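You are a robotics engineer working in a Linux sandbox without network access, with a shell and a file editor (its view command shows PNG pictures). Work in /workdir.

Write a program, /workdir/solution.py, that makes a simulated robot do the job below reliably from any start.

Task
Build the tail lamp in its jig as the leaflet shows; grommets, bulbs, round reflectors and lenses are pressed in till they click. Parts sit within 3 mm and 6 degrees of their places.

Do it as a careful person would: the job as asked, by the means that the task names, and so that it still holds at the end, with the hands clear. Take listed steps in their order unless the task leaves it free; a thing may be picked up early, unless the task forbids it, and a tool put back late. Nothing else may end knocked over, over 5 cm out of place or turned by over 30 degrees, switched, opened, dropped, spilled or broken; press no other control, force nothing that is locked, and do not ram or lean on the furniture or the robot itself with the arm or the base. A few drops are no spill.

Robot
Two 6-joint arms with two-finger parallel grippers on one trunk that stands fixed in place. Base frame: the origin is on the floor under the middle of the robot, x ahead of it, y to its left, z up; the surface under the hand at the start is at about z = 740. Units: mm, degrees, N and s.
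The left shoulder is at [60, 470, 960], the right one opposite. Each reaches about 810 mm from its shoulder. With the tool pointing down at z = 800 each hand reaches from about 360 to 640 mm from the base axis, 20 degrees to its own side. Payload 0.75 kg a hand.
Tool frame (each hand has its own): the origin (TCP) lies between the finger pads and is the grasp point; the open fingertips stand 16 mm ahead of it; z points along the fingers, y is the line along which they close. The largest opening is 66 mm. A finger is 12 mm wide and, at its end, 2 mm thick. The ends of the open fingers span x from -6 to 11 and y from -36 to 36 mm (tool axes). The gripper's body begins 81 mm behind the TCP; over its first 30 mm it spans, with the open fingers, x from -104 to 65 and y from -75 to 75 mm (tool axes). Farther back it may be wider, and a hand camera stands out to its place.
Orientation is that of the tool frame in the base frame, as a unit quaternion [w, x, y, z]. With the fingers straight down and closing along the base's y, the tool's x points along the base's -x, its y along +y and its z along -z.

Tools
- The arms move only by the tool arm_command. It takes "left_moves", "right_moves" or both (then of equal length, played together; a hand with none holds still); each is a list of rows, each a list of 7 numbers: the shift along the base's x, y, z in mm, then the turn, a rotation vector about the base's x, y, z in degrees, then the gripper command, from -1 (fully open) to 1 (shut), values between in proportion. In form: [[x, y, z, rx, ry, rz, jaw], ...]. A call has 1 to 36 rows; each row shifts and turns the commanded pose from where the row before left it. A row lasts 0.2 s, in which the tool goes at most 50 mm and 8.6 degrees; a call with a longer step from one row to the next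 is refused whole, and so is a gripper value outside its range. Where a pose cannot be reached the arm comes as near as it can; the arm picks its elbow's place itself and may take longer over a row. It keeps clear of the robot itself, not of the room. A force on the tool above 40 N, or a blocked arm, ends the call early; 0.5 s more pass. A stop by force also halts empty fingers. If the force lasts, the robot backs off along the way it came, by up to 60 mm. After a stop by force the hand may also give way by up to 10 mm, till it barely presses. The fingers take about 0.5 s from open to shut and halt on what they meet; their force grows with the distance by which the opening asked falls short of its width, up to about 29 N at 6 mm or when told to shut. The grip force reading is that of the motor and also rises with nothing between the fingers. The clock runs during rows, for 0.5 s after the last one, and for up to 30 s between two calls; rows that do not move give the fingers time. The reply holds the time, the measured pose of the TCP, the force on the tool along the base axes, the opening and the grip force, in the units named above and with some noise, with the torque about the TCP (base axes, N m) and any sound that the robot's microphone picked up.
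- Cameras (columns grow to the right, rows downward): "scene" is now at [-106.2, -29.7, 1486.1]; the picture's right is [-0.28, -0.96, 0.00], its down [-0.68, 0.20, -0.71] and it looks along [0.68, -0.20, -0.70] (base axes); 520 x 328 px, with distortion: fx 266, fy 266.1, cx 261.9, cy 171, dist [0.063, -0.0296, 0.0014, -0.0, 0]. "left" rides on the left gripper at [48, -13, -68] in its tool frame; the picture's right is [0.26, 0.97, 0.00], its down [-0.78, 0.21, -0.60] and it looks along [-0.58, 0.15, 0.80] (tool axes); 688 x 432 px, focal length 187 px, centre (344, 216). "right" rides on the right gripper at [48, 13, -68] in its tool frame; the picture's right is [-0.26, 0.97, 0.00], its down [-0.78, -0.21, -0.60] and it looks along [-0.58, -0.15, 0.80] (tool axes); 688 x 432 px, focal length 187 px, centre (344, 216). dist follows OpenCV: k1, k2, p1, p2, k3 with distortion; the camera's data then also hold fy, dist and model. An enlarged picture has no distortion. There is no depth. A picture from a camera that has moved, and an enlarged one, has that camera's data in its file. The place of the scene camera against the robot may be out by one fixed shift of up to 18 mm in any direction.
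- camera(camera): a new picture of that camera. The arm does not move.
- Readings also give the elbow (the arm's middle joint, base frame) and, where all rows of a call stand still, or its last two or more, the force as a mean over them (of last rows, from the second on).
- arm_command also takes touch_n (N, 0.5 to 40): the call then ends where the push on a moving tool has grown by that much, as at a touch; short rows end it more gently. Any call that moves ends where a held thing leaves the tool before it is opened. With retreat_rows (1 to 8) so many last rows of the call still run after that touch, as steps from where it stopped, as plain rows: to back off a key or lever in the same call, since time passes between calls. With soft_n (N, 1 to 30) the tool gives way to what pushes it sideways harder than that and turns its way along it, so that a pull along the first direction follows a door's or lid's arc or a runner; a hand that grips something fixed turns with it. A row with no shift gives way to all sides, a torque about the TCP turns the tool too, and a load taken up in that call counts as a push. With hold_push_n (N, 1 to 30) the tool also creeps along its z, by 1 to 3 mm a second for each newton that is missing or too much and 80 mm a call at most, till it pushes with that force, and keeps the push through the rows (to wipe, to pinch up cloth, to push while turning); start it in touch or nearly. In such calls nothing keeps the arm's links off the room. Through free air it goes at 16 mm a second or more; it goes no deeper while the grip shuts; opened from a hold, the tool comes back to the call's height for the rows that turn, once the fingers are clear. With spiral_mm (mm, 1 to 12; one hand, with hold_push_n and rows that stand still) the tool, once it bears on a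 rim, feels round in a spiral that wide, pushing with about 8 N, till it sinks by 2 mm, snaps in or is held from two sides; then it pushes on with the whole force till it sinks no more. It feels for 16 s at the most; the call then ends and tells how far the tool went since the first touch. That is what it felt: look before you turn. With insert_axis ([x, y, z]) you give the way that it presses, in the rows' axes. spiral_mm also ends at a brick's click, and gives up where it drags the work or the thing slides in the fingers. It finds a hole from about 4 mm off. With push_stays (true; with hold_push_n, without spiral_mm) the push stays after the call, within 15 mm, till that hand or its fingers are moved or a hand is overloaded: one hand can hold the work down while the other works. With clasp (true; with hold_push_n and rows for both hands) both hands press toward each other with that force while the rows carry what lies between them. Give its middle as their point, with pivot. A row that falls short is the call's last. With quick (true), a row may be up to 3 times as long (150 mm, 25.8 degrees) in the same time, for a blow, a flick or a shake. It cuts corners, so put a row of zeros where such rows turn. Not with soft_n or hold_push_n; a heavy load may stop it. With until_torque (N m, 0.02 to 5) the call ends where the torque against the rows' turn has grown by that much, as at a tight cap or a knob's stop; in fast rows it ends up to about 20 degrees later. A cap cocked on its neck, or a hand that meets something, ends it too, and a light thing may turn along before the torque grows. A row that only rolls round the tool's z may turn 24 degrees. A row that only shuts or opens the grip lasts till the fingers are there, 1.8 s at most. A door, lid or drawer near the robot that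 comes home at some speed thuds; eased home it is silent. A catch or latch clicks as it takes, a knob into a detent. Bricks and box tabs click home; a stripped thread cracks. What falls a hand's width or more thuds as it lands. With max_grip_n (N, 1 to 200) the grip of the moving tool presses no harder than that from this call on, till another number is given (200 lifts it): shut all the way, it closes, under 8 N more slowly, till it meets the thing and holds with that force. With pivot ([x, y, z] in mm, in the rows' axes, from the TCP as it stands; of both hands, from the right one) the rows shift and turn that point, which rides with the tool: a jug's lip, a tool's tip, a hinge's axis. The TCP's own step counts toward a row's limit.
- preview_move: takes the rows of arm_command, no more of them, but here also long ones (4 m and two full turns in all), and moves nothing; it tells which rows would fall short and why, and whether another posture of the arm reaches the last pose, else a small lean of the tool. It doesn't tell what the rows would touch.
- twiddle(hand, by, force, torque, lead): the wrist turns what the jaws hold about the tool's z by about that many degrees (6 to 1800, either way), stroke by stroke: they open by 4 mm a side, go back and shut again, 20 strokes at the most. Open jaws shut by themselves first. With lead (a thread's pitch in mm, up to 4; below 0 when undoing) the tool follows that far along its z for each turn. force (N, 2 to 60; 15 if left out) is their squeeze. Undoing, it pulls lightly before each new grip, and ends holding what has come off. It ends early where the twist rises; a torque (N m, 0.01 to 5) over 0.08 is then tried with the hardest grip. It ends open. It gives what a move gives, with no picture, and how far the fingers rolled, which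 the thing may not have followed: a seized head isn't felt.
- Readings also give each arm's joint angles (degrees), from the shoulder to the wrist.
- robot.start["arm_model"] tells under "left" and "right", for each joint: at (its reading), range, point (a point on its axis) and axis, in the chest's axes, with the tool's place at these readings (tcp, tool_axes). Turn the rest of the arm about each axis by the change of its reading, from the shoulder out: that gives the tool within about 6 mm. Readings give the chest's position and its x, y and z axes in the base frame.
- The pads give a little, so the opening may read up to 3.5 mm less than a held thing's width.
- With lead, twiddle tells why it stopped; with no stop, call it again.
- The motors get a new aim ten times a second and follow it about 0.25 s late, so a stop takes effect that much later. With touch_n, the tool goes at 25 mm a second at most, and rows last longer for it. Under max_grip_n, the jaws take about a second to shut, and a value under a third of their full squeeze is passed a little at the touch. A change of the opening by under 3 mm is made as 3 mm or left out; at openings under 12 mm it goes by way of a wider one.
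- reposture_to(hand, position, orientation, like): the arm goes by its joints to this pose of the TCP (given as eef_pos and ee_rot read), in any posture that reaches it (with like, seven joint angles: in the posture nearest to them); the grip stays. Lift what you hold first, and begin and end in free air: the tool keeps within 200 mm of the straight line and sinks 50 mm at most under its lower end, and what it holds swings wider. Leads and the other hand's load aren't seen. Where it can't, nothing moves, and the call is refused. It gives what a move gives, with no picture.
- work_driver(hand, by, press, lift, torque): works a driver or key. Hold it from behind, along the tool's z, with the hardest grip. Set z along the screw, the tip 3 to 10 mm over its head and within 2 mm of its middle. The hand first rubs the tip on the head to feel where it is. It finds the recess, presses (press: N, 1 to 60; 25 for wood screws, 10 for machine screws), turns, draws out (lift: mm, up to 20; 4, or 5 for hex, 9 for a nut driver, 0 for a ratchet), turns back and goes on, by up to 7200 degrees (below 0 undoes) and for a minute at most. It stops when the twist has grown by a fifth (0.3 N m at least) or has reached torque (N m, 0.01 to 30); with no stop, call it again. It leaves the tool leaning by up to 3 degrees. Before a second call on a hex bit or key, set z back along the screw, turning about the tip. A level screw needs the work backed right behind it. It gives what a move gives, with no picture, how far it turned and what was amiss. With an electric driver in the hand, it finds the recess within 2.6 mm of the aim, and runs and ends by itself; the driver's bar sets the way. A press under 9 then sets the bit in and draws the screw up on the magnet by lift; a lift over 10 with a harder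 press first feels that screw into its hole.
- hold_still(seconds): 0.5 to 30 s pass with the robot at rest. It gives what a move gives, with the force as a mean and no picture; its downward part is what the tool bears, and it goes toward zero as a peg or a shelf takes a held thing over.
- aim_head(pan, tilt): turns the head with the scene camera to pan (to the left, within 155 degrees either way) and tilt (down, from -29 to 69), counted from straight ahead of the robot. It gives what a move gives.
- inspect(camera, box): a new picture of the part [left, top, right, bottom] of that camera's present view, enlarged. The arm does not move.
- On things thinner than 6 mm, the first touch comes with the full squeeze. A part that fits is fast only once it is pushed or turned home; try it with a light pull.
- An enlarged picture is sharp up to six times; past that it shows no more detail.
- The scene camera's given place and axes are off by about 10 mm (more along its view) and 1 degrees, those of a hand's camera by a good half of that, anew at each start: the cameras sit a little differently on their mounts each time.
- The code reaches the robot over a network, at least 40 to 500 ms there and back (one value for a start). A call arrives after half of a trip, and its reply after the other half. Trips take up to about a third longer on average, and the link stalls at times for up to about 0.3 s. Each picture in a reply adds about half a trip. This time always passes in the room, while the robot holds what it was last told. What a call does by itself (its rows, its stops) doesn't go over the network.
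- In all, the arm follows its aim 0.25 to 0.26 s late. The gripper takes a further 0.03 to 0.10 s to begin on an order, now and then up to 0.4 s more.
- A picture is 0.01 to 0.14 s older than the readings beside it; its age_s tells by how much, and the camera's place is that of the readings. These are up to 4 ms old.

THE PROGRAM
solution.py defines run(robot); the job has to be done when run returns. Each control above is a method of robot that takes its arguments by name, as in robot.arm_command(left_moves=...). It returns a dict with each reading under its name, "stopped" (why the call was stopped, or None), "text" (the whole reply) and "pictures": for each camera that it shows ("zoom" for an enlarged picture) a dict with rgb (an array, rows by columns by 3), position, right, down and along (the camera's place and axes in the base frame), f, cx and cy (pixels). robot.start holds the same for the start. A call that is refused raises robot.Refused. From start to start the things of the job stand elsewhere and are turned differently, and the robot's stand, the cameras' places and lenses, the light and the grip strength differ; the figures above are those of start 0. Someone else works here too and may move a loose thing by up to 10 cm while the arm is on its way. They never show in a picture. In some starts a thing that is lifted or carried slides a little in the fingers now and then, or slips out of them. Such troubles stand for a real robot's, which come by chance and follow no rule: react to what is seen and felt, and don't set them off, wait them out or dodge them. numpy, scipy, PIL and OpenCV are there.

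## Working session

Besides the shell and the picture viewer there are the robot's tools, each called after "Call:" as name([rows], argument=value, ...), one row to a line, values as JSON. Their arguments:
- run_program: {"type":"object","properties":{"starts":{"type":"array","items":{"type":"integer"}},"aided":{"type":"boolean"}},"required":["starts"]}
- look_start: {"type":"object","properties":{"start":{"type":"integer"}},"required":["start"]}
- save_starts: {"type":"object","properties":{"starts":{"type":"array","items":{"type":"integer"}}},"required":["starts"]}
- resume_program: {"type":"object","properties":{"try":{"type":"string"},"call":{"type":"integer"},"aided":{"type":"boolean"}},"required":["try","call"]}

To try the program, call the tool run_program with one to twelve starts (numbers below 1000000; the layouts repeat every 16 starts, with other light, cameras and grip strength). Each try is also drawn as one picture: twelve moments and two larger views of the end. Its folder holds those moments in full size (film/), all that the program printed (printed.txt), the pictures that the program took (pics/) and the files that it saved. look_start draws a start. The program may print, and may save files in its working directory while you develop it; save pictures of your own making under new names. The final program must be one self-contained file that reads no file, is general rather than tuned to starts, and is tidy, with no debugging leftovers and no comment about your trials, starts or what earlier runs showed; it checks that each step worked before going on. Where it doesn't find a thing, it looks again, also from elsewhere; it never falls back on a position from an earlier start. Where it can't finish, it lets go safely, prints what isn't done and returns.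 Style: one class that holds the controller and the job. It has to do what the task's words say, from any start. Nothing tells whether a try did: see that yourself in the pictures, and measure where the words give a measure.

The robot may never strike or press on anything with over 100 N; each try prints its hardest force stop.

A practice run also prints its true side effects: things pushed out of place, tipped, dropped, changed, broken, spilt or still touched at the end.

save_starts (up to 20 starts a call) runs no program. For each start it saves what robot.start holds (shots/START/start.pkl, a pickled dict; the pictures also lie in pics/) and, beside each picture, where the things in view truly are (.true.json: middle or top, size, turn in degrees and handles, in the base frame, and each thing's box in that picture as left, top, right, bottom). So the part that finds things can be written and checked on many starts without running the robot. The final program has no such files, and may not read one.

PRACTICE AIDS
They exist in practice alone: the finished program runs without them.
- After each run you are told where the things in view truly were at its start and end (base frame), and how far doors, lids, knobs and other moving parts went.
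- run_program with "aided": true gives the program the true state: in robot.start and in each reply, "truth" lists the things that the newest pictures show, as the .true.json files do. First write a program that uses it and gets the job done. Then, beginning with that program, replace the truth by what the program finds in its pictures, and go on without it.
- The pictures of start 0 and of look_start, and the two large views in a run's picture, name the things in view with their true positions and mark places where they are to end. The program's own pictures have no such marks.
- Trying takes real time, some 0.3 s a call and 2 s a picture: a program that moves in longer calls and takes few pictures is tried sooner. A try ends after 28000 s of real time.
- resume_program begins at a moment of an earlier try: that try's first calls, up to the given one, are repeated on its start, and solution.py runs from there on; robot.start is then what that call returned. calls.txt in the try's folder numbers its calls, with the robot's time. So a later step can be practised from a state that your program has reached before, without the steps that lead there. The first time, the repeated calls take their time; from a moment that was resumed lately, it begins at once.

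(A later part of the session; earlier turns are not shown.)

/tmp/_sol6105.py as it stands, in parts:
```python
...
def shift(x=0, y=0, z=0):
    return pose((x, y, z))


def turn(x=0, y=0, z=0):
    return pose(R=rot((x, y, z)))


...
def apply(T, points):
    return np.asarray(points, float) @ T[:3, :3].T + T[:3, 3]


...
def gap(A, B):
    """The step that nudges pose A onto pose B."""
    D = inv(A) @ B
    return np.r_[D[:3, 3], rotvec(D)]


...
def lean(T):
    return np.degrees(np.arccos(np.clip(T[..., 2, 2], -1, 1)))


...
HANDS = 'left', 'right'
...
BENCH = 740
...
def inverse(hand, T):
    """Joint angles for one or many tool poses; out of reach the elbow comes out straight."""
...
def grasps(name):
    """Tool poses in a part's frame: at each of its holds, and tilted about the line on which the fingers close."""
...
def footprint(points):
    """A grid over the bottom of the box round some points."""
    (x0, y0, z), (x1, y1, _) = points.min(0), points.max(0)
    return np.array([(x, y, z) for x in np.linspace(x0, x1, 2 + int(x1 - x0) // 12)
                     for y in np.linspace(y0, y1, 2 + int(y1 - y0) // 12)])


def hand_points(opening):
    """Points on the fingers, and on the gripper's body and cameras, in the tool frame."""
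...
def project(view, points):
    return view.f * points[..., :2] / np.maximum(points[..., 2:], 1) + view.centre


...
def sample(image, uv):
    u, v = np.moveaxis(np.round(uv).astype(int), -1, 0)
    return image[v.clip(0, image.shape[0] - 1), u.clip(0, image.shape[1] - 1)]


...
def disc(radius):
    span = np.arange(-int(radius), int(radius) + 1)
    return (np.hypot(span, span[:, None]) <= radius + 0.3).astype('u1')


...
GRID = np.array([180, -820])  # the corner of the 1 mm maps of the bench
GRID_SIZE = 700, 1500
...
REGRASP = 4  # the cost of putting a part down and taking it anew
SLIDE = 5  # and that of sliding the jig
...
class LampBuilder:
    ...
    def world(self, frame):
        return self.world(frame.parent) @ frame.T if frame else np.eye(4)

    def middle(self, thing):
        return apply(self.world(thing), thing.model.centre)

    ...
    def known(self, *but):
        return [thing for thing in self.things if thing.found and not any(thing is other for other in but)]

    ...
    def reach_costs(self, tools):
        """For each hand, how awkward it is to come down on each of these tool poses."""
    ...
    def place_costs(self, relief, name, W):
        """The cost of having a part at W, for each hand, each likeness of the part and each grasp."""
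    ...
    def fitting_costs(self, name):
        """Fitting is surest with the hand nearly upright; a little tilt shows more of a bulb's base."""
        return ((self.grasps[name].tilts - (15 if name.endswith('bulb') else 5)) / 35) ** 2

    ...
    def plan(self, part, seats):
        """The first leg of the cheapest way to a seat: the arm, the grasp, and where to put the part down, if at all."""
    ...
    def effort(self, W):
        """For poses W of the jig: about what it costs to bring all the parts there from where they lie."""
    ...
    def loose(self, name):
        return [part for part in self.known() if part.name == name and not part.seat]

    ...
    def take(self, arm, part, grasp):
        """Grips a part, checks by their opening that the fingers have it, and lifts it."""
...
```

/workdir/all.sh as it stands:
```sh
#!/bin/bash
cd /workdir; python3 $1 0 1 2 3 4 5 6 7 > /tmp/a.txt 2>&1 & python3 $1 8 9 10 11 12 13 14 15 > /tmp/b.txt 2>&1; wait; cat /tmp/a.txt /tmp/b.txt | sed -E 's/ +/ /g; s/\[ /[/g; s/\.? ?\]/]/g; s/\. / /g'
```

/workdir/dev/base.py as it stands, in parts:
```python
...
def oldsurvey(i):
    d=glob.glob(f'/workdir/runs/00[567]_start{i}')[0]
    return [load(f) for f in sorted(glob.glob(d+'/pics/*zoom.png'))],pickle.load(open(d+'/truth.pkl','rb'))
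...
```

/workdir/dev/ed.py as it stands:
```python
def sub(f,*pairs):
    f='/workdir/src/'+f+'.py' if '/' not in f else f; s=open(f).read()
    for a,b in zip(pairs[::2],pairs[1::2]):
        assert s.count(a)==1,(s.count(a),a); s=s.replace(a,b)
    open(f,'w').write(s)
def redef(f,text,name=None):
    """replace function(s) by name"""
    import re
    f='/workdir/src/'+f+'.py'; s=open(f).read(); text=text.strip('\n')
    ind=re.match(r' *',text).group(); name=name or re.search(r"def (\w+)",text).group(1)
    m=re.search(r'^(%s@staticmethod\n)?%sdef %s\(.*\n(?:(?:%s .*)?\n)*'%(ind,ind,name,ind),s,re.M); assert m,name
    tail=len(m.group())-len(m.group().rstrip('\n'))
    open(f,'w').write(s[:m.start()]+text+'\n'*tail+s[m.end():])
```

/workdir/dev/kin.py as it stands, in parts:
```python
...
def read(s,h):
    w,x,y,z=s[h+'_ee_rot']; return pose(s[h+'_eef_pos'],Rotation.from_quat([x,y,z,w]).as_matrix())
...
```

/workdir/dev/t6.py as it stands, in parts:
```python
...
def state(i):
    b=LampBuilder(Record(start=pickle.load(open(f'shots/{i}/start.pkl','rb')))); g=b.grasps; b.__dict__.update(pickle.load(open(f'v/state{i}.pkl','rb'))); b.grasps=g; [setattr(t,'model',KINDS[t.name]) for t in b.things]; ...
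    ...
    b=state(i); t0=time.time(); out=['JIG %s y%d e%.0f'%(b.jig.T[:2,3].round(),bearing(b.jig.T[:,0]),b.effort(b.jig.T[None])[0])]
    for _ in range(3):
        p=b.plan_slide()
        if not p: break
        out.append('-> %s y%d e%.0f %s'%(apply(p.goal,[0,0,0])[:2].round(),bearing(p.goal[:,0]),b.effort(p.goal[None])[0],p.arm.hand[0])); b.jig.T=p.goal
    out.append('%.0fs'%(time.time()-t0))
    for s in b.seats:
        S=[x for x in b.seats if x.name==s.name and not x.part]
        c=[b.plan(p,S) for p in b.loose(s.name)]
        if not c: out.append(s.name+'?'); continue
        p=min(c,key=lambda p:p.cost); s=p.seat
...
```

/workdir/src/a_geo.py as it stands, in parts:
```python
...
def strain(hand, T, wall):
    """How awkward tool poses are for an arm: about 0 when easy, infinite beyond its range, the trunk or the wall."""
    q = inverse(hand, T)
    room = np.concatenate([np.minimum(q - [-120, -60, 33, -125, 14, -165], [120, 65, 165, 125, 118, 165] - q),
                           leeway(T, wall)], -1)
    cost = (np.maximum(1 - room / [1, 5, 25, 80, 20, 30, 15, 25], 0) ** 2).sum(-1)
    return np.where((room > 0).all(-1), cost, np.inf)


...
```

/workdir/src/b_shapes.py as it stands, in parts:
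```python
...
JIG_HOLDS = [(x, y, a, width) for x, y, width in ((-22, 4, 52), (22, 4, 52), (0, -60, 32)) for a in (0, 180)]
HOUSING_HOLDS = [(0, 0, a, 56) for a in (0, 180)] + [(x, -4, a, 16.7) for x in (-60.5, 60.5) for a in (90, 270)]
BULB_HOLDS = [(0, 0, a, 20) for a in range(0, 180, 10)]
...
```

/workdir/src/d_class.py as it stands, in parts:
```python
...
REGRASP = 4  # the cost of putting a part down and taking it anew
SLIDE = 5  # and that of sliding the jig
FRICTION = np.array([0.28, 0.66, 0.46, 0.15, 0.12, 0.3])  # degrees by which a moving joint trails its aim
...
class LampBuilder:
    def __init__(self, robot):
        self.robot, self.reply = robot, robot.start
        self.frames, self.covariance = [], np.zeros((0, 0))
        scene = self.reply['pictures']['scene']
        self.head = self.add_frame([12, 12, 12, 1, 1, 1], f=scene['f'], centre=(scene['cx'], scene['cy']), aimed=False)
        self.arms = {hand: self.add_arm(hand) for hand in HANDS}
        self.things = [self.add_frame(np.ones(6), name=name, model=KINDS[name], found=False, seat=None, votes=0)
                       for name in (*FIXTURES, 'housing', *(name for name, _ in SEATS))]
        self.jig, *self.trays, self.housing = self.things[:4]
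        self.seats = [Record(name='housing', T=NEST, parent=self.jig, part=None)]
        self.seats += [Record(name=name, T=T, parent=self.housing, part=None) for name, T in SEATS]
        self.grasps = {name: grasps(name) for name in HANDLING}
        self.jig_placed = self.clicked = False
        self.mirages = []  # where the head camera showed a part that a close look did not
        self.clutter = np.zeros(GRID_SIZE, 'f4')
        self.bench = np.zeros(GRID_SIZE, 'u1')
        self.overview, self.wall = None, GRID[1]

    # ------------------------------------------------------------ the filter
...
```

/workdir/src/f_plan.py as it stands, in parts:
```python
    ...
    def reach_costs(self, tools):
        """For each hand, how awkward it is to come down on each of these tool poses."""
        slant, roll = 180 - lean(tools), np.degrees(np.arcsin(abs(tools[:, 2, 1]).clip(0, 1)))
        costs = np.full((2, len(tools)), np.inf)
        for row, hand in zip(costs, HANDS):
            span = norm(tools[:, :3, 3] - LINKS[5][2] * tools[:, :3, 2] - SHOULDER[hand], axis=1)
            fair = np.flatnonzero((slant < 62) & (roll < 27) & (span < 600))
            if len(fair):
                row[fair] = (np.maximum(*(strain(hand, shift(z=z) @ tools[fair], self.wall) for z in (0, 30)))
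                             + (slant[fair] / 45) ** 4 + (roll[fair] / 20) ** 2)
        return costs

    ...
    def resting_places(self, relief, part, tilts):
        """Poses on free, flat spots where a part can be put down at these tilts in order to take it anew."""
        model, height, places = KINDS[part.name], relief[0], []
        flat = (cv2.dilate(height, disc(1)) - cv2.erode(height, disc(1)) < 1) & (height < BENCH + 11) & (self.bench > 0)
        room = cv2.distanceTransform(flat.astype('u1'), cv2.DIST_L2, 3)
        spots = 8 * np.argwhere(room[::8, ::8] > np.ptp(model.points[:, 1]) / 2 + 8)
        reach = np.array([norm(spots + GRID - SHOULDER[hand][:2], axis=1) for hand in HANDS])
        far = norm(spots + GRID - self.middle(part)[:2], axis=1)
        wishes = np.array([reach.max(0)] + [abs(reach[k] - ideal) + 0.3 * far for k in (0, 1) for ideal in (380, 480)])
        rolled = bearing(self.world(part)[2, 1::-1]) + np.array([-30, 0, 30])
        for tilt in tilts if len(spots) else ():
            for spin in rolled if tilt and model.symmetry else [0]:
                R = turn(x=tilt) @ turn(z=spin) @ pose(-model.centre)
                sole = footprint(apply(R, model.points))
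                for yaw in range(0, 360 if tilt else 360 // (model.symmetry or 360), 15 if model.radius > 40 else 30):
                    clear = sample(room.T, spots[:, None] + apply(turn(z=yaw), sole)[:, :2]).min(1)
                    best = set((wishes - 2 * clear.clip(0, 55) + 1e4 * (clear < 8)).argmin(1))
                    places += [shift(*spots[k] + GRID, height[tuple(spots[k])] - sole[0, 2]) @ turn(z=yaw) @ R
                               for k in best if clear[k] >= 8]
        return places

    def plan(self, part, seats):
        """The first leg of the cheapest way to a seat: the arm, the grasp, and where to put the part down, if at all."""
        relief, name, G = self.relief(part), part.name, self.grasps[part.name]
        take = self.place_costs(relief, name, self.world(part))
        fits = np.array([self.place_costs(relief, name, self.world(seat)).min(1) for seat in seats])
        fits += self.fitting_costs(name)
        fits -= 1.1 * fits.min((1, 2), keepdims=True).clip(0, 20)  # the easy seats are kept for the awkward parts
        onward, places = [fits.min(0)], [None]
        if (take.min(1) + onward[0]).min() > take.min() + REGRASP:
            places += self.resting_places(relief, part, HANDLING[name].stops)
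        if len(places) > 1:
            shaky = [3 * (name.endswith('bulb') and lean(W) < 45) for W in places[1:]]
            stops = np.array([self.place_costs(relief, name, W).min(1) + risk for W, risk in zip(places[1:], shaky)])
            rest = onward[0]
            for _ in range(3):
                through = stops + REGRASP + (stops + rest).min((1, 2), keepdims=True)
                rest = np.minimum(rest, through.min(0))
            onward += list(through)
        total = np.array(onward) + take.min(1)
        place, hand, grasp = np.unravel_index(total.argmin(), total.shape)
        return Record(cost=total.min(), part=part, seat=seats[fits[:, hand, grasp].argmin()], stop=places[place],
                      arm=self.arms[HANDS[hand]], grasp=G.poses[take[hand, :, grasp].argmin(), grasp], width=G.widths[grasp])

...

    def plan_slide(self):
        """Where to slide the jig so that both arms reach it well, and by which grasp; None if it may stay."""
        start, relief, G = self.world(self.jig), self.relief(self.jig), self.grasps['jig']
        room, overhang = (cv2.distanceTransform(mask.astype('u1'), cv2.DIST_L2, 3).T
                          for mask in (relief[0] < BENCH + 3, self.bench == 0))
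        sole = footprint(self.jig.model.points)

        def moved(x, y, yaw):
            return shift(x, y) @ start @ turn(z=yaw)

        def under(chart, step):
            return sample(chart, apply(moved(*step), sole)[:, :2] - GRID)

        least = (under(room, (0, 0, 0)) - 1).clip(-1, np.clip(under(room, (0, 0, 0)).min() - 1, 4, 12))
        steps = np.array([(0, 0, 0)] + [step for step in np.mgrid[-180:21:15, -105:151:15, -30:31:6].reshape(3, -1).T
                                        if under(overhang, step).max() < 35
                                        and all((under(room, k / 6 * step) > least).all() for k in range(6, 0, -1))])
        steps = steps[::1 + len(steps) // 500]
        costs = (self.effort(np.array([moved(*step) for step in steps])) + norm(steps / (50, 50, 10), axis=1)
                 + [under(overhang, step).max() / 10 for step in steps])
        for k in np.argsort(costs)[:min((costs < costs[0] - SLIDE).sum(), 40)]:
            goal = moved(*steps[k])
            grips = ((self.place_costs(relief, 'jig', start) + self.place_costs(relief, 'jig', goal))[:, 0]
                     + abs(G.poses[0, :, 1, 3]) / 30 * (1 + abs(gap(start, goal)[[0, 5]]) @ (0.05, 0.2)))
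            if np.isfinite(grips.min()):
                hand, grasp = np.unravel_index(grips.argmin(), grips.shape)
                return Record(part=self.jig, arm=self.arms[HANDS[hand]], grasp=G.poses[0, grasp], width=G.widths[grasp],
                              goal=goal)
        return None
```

View /tmp/m.png

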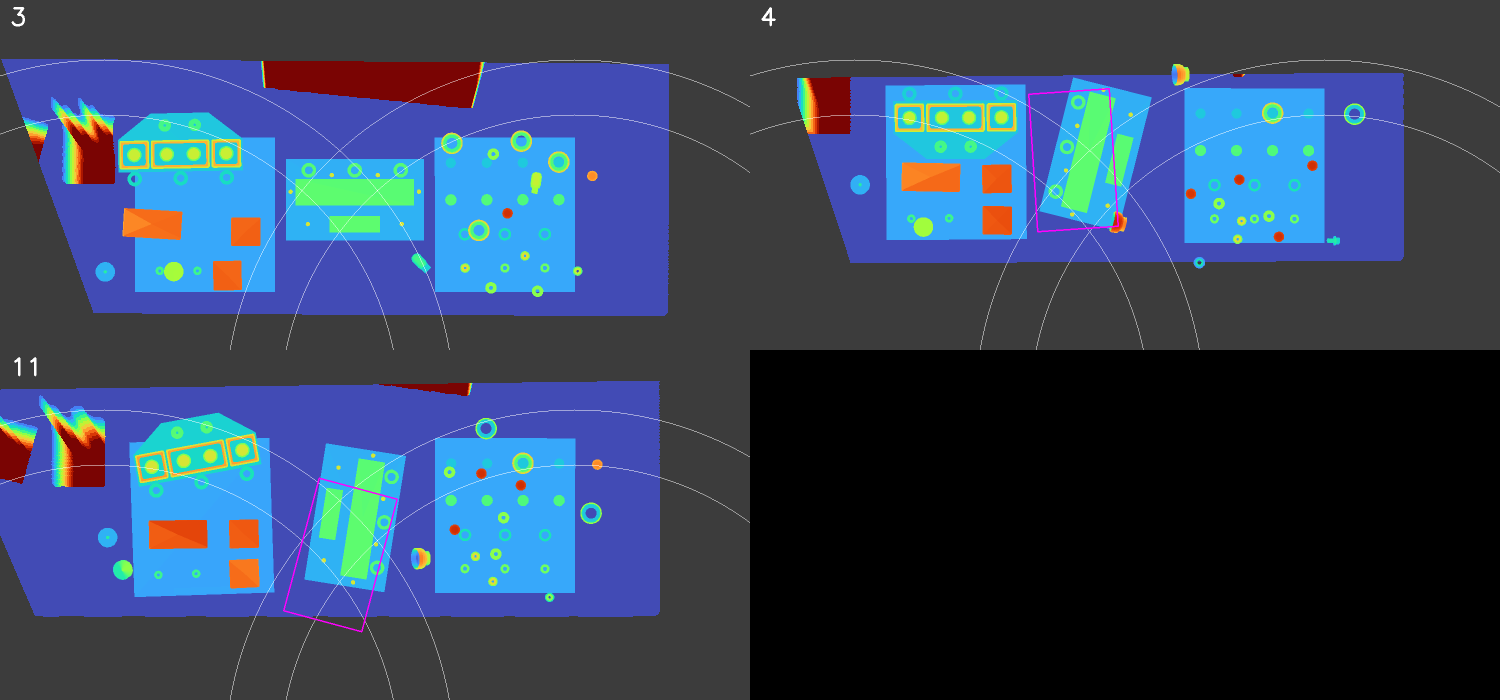

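```bash
cd /workdir && cat > /tmp/e3.py <<'EOF'
exec(open('/workdir/dev/ed.py').read())
sub('a_geo','[-120, -60, 33, -125, 14, -165], [120, 65, 165','[-120, -60, 30, -125, 14, -165], [120, 68, 165',
"cost = (np.maximum(1 - room / [1, 5, 25, 80, 20, 30, 15, 25], 0) ** 2).sum(-1)",
"cost = np.maximum(1 - room / [1, 7, 25, 80, 20, 30, 15, 25], 0) ** 2 @ [1, 4, 2, 1, 1, 1, 1, 1]")
sub('b_shapes',"HOUSING_HOLDS = [(0, 0, a, 56) for a in (0, 180)] + [(x, -4, a, 16.7) for x in (-60.5, 60.5) for a in (90, 270)]",
"""HOUSING_HOLDS = ([(x, 0, a, 56) for x in (0, -28, 28) for a in (0, 180)]
                 + [(x, -4, a, 16.7) for x in (-60.5, 60.5) for a in (90, 270)])""")
sub('f_plan',"(slant < 62) & (roll < 27) & (span < 600)","(slant < 65) & (roll < 46) & (span < 600)",
"(height < BENCH + 11) & (self.bench > 0)","(height < BENCH + 11)",
"cv2.distanceTransform(flat.astype('u1'), cv2.DIST_L2, 3)\n        spots","cv2.distanceTransform(flat * self.bench * (1 - self.lane), cv2.DIST_L2, 3)\n        spots",
'''"""The first leg of the cheapest way to a seat: the arm, the grasp, and where to put the part down, if at all."""''',
'''"""The first leg of the cheapest way to a seat: the arm, the grasp, and where to put the part down, if at all.

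        With no seats given, the part is only to be put down elsewhere.
        """''',
"""self.world(seat)).min(1) for seat in seats])
        fits += self.fitting_costs(name)
""","""self.world(seat)).min(1) for seat in seats]
                        or [take[:, 0] + np.inf]) + self.fitting_costs(name)
""",
"rest = onward[0]\n","rest = onward[0] if seats else 0\n",
"""part=part, seat=seats[fits[:, hand, grasp].argmin()], stop=places[place],
                      arm=self.arms[HANDS[hand]], grasp=G.poses[take[hand, :, grasp].argmin(), grasp], width=G.widths[grasp])""",
"""part=part, arm=self.arms[HANDS[hand]], width=G.widths[grasp],
                      grasp=G.poses[take[hand, :, grasp].argmin(), grasp], stop=places[place],
                      seat=seats and seats[fits[:, hand, grasp].argmin()])""")
sub('d_class',"        self.bench = np.zeros(GRID_SIZE, 'u1')\n","        self.bench = np.zeros(GRID_SIZE, 'u1')\n        self.lane = np.zeros(GRID_SIZE, 'u1')  # what is kept free for sliding the jig\n")
redef('f_plan','''
    def plan_slide(self):
        """Where to slide the jig so that both arms reach it well, by which grasp, and which parts are in its way."""
        small = [part for part in self.known() if part.model.radius < 40]
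        start, relief, G = self.world(self.jig), self.relief(self.jig, *small), self.grasps['jig']
        room, overhang = (cv2.distanceTransform(mask.astype('u1'), cv2.DIST_L2, 3).T
                          for mask in (relief[0] < BENCH + 3, self.bench == 0))
        sole, spots = footprint(self.jig.model.points), np.reshape([self.middle(part)[:2] for part in small], (-1, 1, 2))

        def moved(x, y, yaw):
            return shift(x, y) @ start @ turn(z=yaw)

        def track(step):
            return np.array([apply(moved(*share * step), sole)[:, :2] for share in np.linspace(0, 1, 7)])

        def in_way(step):
            distances = norm(spots - track(step)[::2].reshape(-1, 2), axis=2).min(1)
            return [part for part, distance in zip(small, distances) if step.any() and distance < part.model.radius + 5]

        def passable(step):
            cell = track(step) - GRID
            clear = sample(room, cell)
            least = np.minimum(clear[0] - 1, np.clip(clear[0].min() - 1, 4, 12))
            return (clear > least).all() and sample(overhang, cell[-1]).max() < 35

        steps = [step for step in np.mgrid[-180:21:15, -105:151:15, -30:31:6].reshape(3, -1).T if passable(step)]
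        steps = np.array([(0, 0, 0)] + steps[::1 + len(steps) // 400])
        costs = (self.effort(np.array([moved(*step) for step in steps])) + norm(steps / (50, 50, 10), axis=1)
                 + [sample(overhang, track(step)[-1] - GRID).max() / 10 + REGRASP * len(in_way(step)) for step in steps])
        for k in np.argsort(costs)[:min((costs < costs[0] - SLIDE).sum(), 40)]:
            goal = moved(*steps[k])
            grips = ((self.place_costs(relief, 'jig', start) + self.place_costs(relief, 'jig', goal))[:, 0]
                     + abs(G.poses[0, :, 1, 3]) / 30 * (1 + abs(gap(start, goal)[[0, 5]]) @ (0.05, 0.2)))
            if np.isfinite(grips.min()):
                hand, grasp = np.unravel_index(grips.argmin(), grips.shape)
                return Record(part=self.jig, arm=self.arms[HANDS[hand]], width=G.widths[grasp], grasp=G.poses[0, grasp],
                              goal=goal, in_way=in_way(steps[k]), track=track(steps[k]))
        return None
''')
sub('/workdir/dev/t6.py',"        if not p: break\n","""        if not p: break
        if p.in_way:
            b.lane[:]=0; cv2.fillConvexPoly(b.lane,cv2.convexHull((p.track-GRID).reshape(-1,2)[:,::-1].astype('i4')),1); b.lane=cv2.dilate(b.lane,disc(15))
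            q=b.plan(p.in_way[0],[]); out.append('ASIDE %s %.1f %s'%(q.part.name,q.cost,None if q.stop is None else q.stop[:2,3].round())); b.lane[:]=0
            if q.stop is not None: q.part.T=q.stop
            continue
""","range(3):\n        p=","range(5):\n        p=")
EOF
python3 /tmp/e3.py; time ./all.sh dev/t6.py
```

```text
0 JIG [421 -141] y174 e23 -> [391 -81] y-179 e4 r 6s H w16 t15 c1.0 
 collar [623 -504] lean 107: take [inf 0.9]| seat [92 48] [0.3 0.2]| pl 125 => R112*71/7.9 10s
1 JIG [591 -30] y-89 e155 -> [426 -30] y-89 e12 r 3s H w16 t7 c0.9 
 grommet [512 -408] lean 0: take [inf 0.2]| seat [-92 48] [0.9 inf]| pl 125 => R37*0/8.1 
 bowl [729 -377] lean 65: take [inf 0.5]| seat [-92 0] [0.9 1.1]| pl 65 => R97*66/9.0 
 bowl [767 120] lean 140: take [inf inf]| seat [27 0] [0.8 0.2]| pl 65 => L-180/inf 
 amber bulb [655 -444] lean 87: take [inf 0.3]| seat [-92 0] [0.9 1.1]| pl 210 => R45/6.8 9s
2 JIG [421 -75] y-4 e12 2s H w56 t29 c1.9 
 reflector [323 206] lean 25: take [0 inf]| seat [30 -58] [inf 0]| pl 120 => L-37*25/8.6 5s
3 JIG [491 -30] y-89 e30 ASIDE amber bulb 4.7 [516 -303] -> [341 -30] y-89 e4 r 6s H w56 t7 c0.0 
 white bulb [514 -392] lean 85: take [inf 0]| seat [27 0] [0.9 0.9]| pl 210 => R52/11.7 
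 amber bulb [516 -324] lean 90: take [inf 0.2]| seat [-92 0] [0.9 1]| pl 210 => R45/6.1 
 reflector [336 469] lean 179: take [0.9 inf]| seat [30 -58] [0 0]| pl 120 => L142*90/12.0 14s
4 JIG [574 -1] y-14 e237 ASIDE bowl 4.1 [414 -138] -> [469 -1] y-8 e20 l 6s H w56 t29 c3.7 
 grommet [354 -219] lean 179: take [inf 0.9]| seat [92 48] [1.2 inf]| pl 121 => R-127*90/12.4 
 collar [398 -487] lean 105: take [inf 0.2]| seat [92 48] [0.4 5.4]| pl 121 => R-104*71/8.7 
 bowl [730 -183] lean 73: take [inf inf]| seat [-92 0] [0.9 0.9]| pl 65 => L-180/inf 
 reflector [510 459] lean 179: take [0.9 inf]| seat [30 -58] [2.9 0]| pl 115 => L-135*90/11.8 14s
5 JIG [511 19] y179 e35 -> [391 -11] y173 e7 l 5s H w56 t7 c0.1 grommet? 
 white bulb [780 457] lean 83: take [inf inf]| seat [27 0] [0.9 1.1]| pl 172 => L-180/inf 7s
6 JIG [491 -30] y-90 e37 -> [341 -30] y-90 e4 r 3s H w56 t15 c0.1 
 grommet [258 -339] lean 179: take [inf 0.9]| seat [-92 48] [0.9 1.4]| pl 125 => R142*90/12.1 
 amber bulb [460 -225] lean 86: take [inf 0]| seat [92 0] [1.1 0.9]| pl 210 => R45/5.1 10s
7 JIG [514 -78] y174 e36 -> [379 -18] y-179 e2 r 5s H w56 t15 c0.1 7s
8 JIG [430 -151] y-12 e59 -> [370 -61] y5 e7 r 6s H w56 t22 c1.2 white bulb? 7s
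9 JIG [500 -37] y-1 e40 -> [380 -37] y-13 e5 r 5s H w56 t15 c0.1 
 amber bulb [303 -295] lean 91: take [inf 0]| seat [92 0] [1.2 0.9]| pl 204 => R52/10.1 10s
10 JIG [437 -39] y0 e20 -> [392 -9] y0 e9 r 5s H w56 t15 c0.1 
 amber bulb [497 -500] lean 91: take [inf 0.3]| seat [92 0] [1.1 1]| pl 210 => R112*90/12.0 10s
11 JIG [542 -42] y170 e65 -> [467 -12] y164 e13 r 4s H w56 t29 c2.0 
 reflector [504 464] lean 179: take [0.9 inf]| seat [30 -58] [0 0.2]| pl 113 => L-127*90/11.2 8s
12 JIG [455 -108] y-167 e33 -> [380 -33] y-179 e3 r 5s H w16 t22 c1.3 
 collar [282 -491] lean 70: take [inf 0]| seat [92 48] [0.2 0.2]| pl 121 => R-82*71/6.7 
 bowl [628 -341] lean 65: take [inf 0]| seat [27 0] [0.2 0.2]| pl 65 => R74*66/5.4 10s
13 JIG [524 -95] y176 e62 -> [419 -35] y146 e12 r 5s H w16 t15 c1.0 grommet? 
 amber bulb [514 -462] lean 87: take [inf 0]| seat [92 0] [0.9 0.9]| pl 210 => R52/5.7 
 amber bulb [369 -206] lean 87: take [6.9 0.3]| seat [-92 0] [3.8 0.9]| pl 210 => R52/5.8 
 reflector [337 463] lean 179: take [0.9 inf]| seat [-30 -58] [0.1 0.1]| pl 114 => L142*90/12.0 13s
14 JIG [487 -95] y13 e75 -> [397 -65] y1 e13 r 5s H w56 t29 c1.7 7s
15 JIG [506 -100] y7 e77 -> [386 -25] y-4 e5 r 5s H w56 t15 c0.1 
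 collar [605 -477] lean 70: take [inf 0]| seat [92 48] [0.3 0.3]| pl 125 => R67*71/5.6 
 white bulb [544 -448] lean 90: take [inf 1.3]| seat [27 0] [1 0.9]| pl 210 => R-89*90/14.2 
 amber bulb [505 -469] lean 92: take [inf 0.2]| seat [92 0] [1.1 0.9]| pl 210 => R90*90/13.8 14s
real	1m19.696s
user	2m32.513s
sys	0m3.475s
```

```bash
cd /workdir && sed -i 's/^SLIDE = 5 /SLIDE = 3 /' src/d_class.py && cat > /tmp/q.py <<'EOF'
__name__='x'; exec(open('dev/t6.py').read())
for i in (1,4,5):
    print(i,[(t['name'][-9:],t['centre'],t.get('yaw'),t.get('tilt')) for t in oldsurvey(i)[1] if ('bowl' if i!=5 else 'white') in t['name']])
b=state(4); p=max(b.loose('bowl'),key=lambda p:b.middle(p)[0]); W=b.world(p); print(W.round(2))
G=b.grasps['bowl']; T=(W@G.poses).reshape(-1,4,4); c=b.reach_costs(T)[1]; k=np.argsort(c)[:8]
r=b.relief(p)
for j in k:
    f,bo=hand_points(50); P=apply(T[j],f); Q=apply(T[j],bo)
    print(c[j].round(1),G.tilts[j%48],180-lean(T[j]).round(),np.degrees(np.arcsin(T[j][2,1])).round(),inverse('right',T[j]).round(),(P[:,2]-sample(r[0].T,P[:,:2]-GRID)).min().round(1),(Q[:,2]-sample(r[3].T,Q[:,:2]-GRID)).min().round(1))
im=cv2.imread('v/s4.png'); u=project(b.overview,apply(inv(b.head.T),b.middle(p))).astype(int); print(u,im.shape)
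cv2.imwrite('/tmp/m.png',cv2.resize(im[0:130,u[0]-150:u[0]+150],None,fx=3,fy=3))
EOF
python3 /tmp/q.py
```

```text
1 [('ctor bowl', [512.0, -459.0, 762.0], -104.0, 0), ('ctor bowl', [720.0, -263.0, 757.0], -156.0, 21), ('ctor bowl', [728.0, -379.0, 758.0], -160.0, 66), ('ctor bowl', [650.0, -489.0, 753.0], -179.0, 0)]
4 [('ctor bowl', [706.0, -182.0, 757.0], -164.0, 22), ('ctor bowl', [720.0, -313.0, 757.0], 124.0, 21), ('ctor bowl', [655.0, -366.0, 762.0], -90.0, 0), ('ctor bowl', [654.0, -530.0, 753.0], -148.0, 0)]
5 [('hite bulb', [632.0, -316.0, 750.0], -87.0, 90), ('hite bulb', [460.0, -377.0, 770.0], 157.0, 0)]
[[  -1.      0.04   -0.04  730.98]
 [  -0.05   -0.28    0.96 -195.27]
 [   0.03    0.96    0.28  755.54]
 [   0.      0.      0.      1.  ]]
10.1 -90.0 50.0 46.0 [ 25.  66.  49. -26.  16. 142.] -2.7 4.4
10.5 90.0 50.0 -46.0 [ 26.  67.  48. -26.  17. -37.] -1.5 6.1
13.4 112.5 61.0 -46.0 [  19.   67.   54.   92.   19. -158.] -8.8 -13.8
13.6 -112.5 61.0 46.0 [18. 68. 53. 92. 20. 22.] -11.8 -16.8
inf 120.0 91.0 72.0 [ 13.  92.  11.  77. 137. -36.] -33.6 -63.9
inf 127.5 93.0 72.0 [ 11.  92.  11.  82. 132. -34.] -37.6 -68.7
inf 135.0 96.0 72.0 [ 10.  93.  11.  86. 127. -31.] -40.3 -72.1
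inf 142.5 98.0 72.0 [  9.  94.  11.  90. 122. -30.] -42.7 -111.0
[985  -9] (603, 1867, 3)
```

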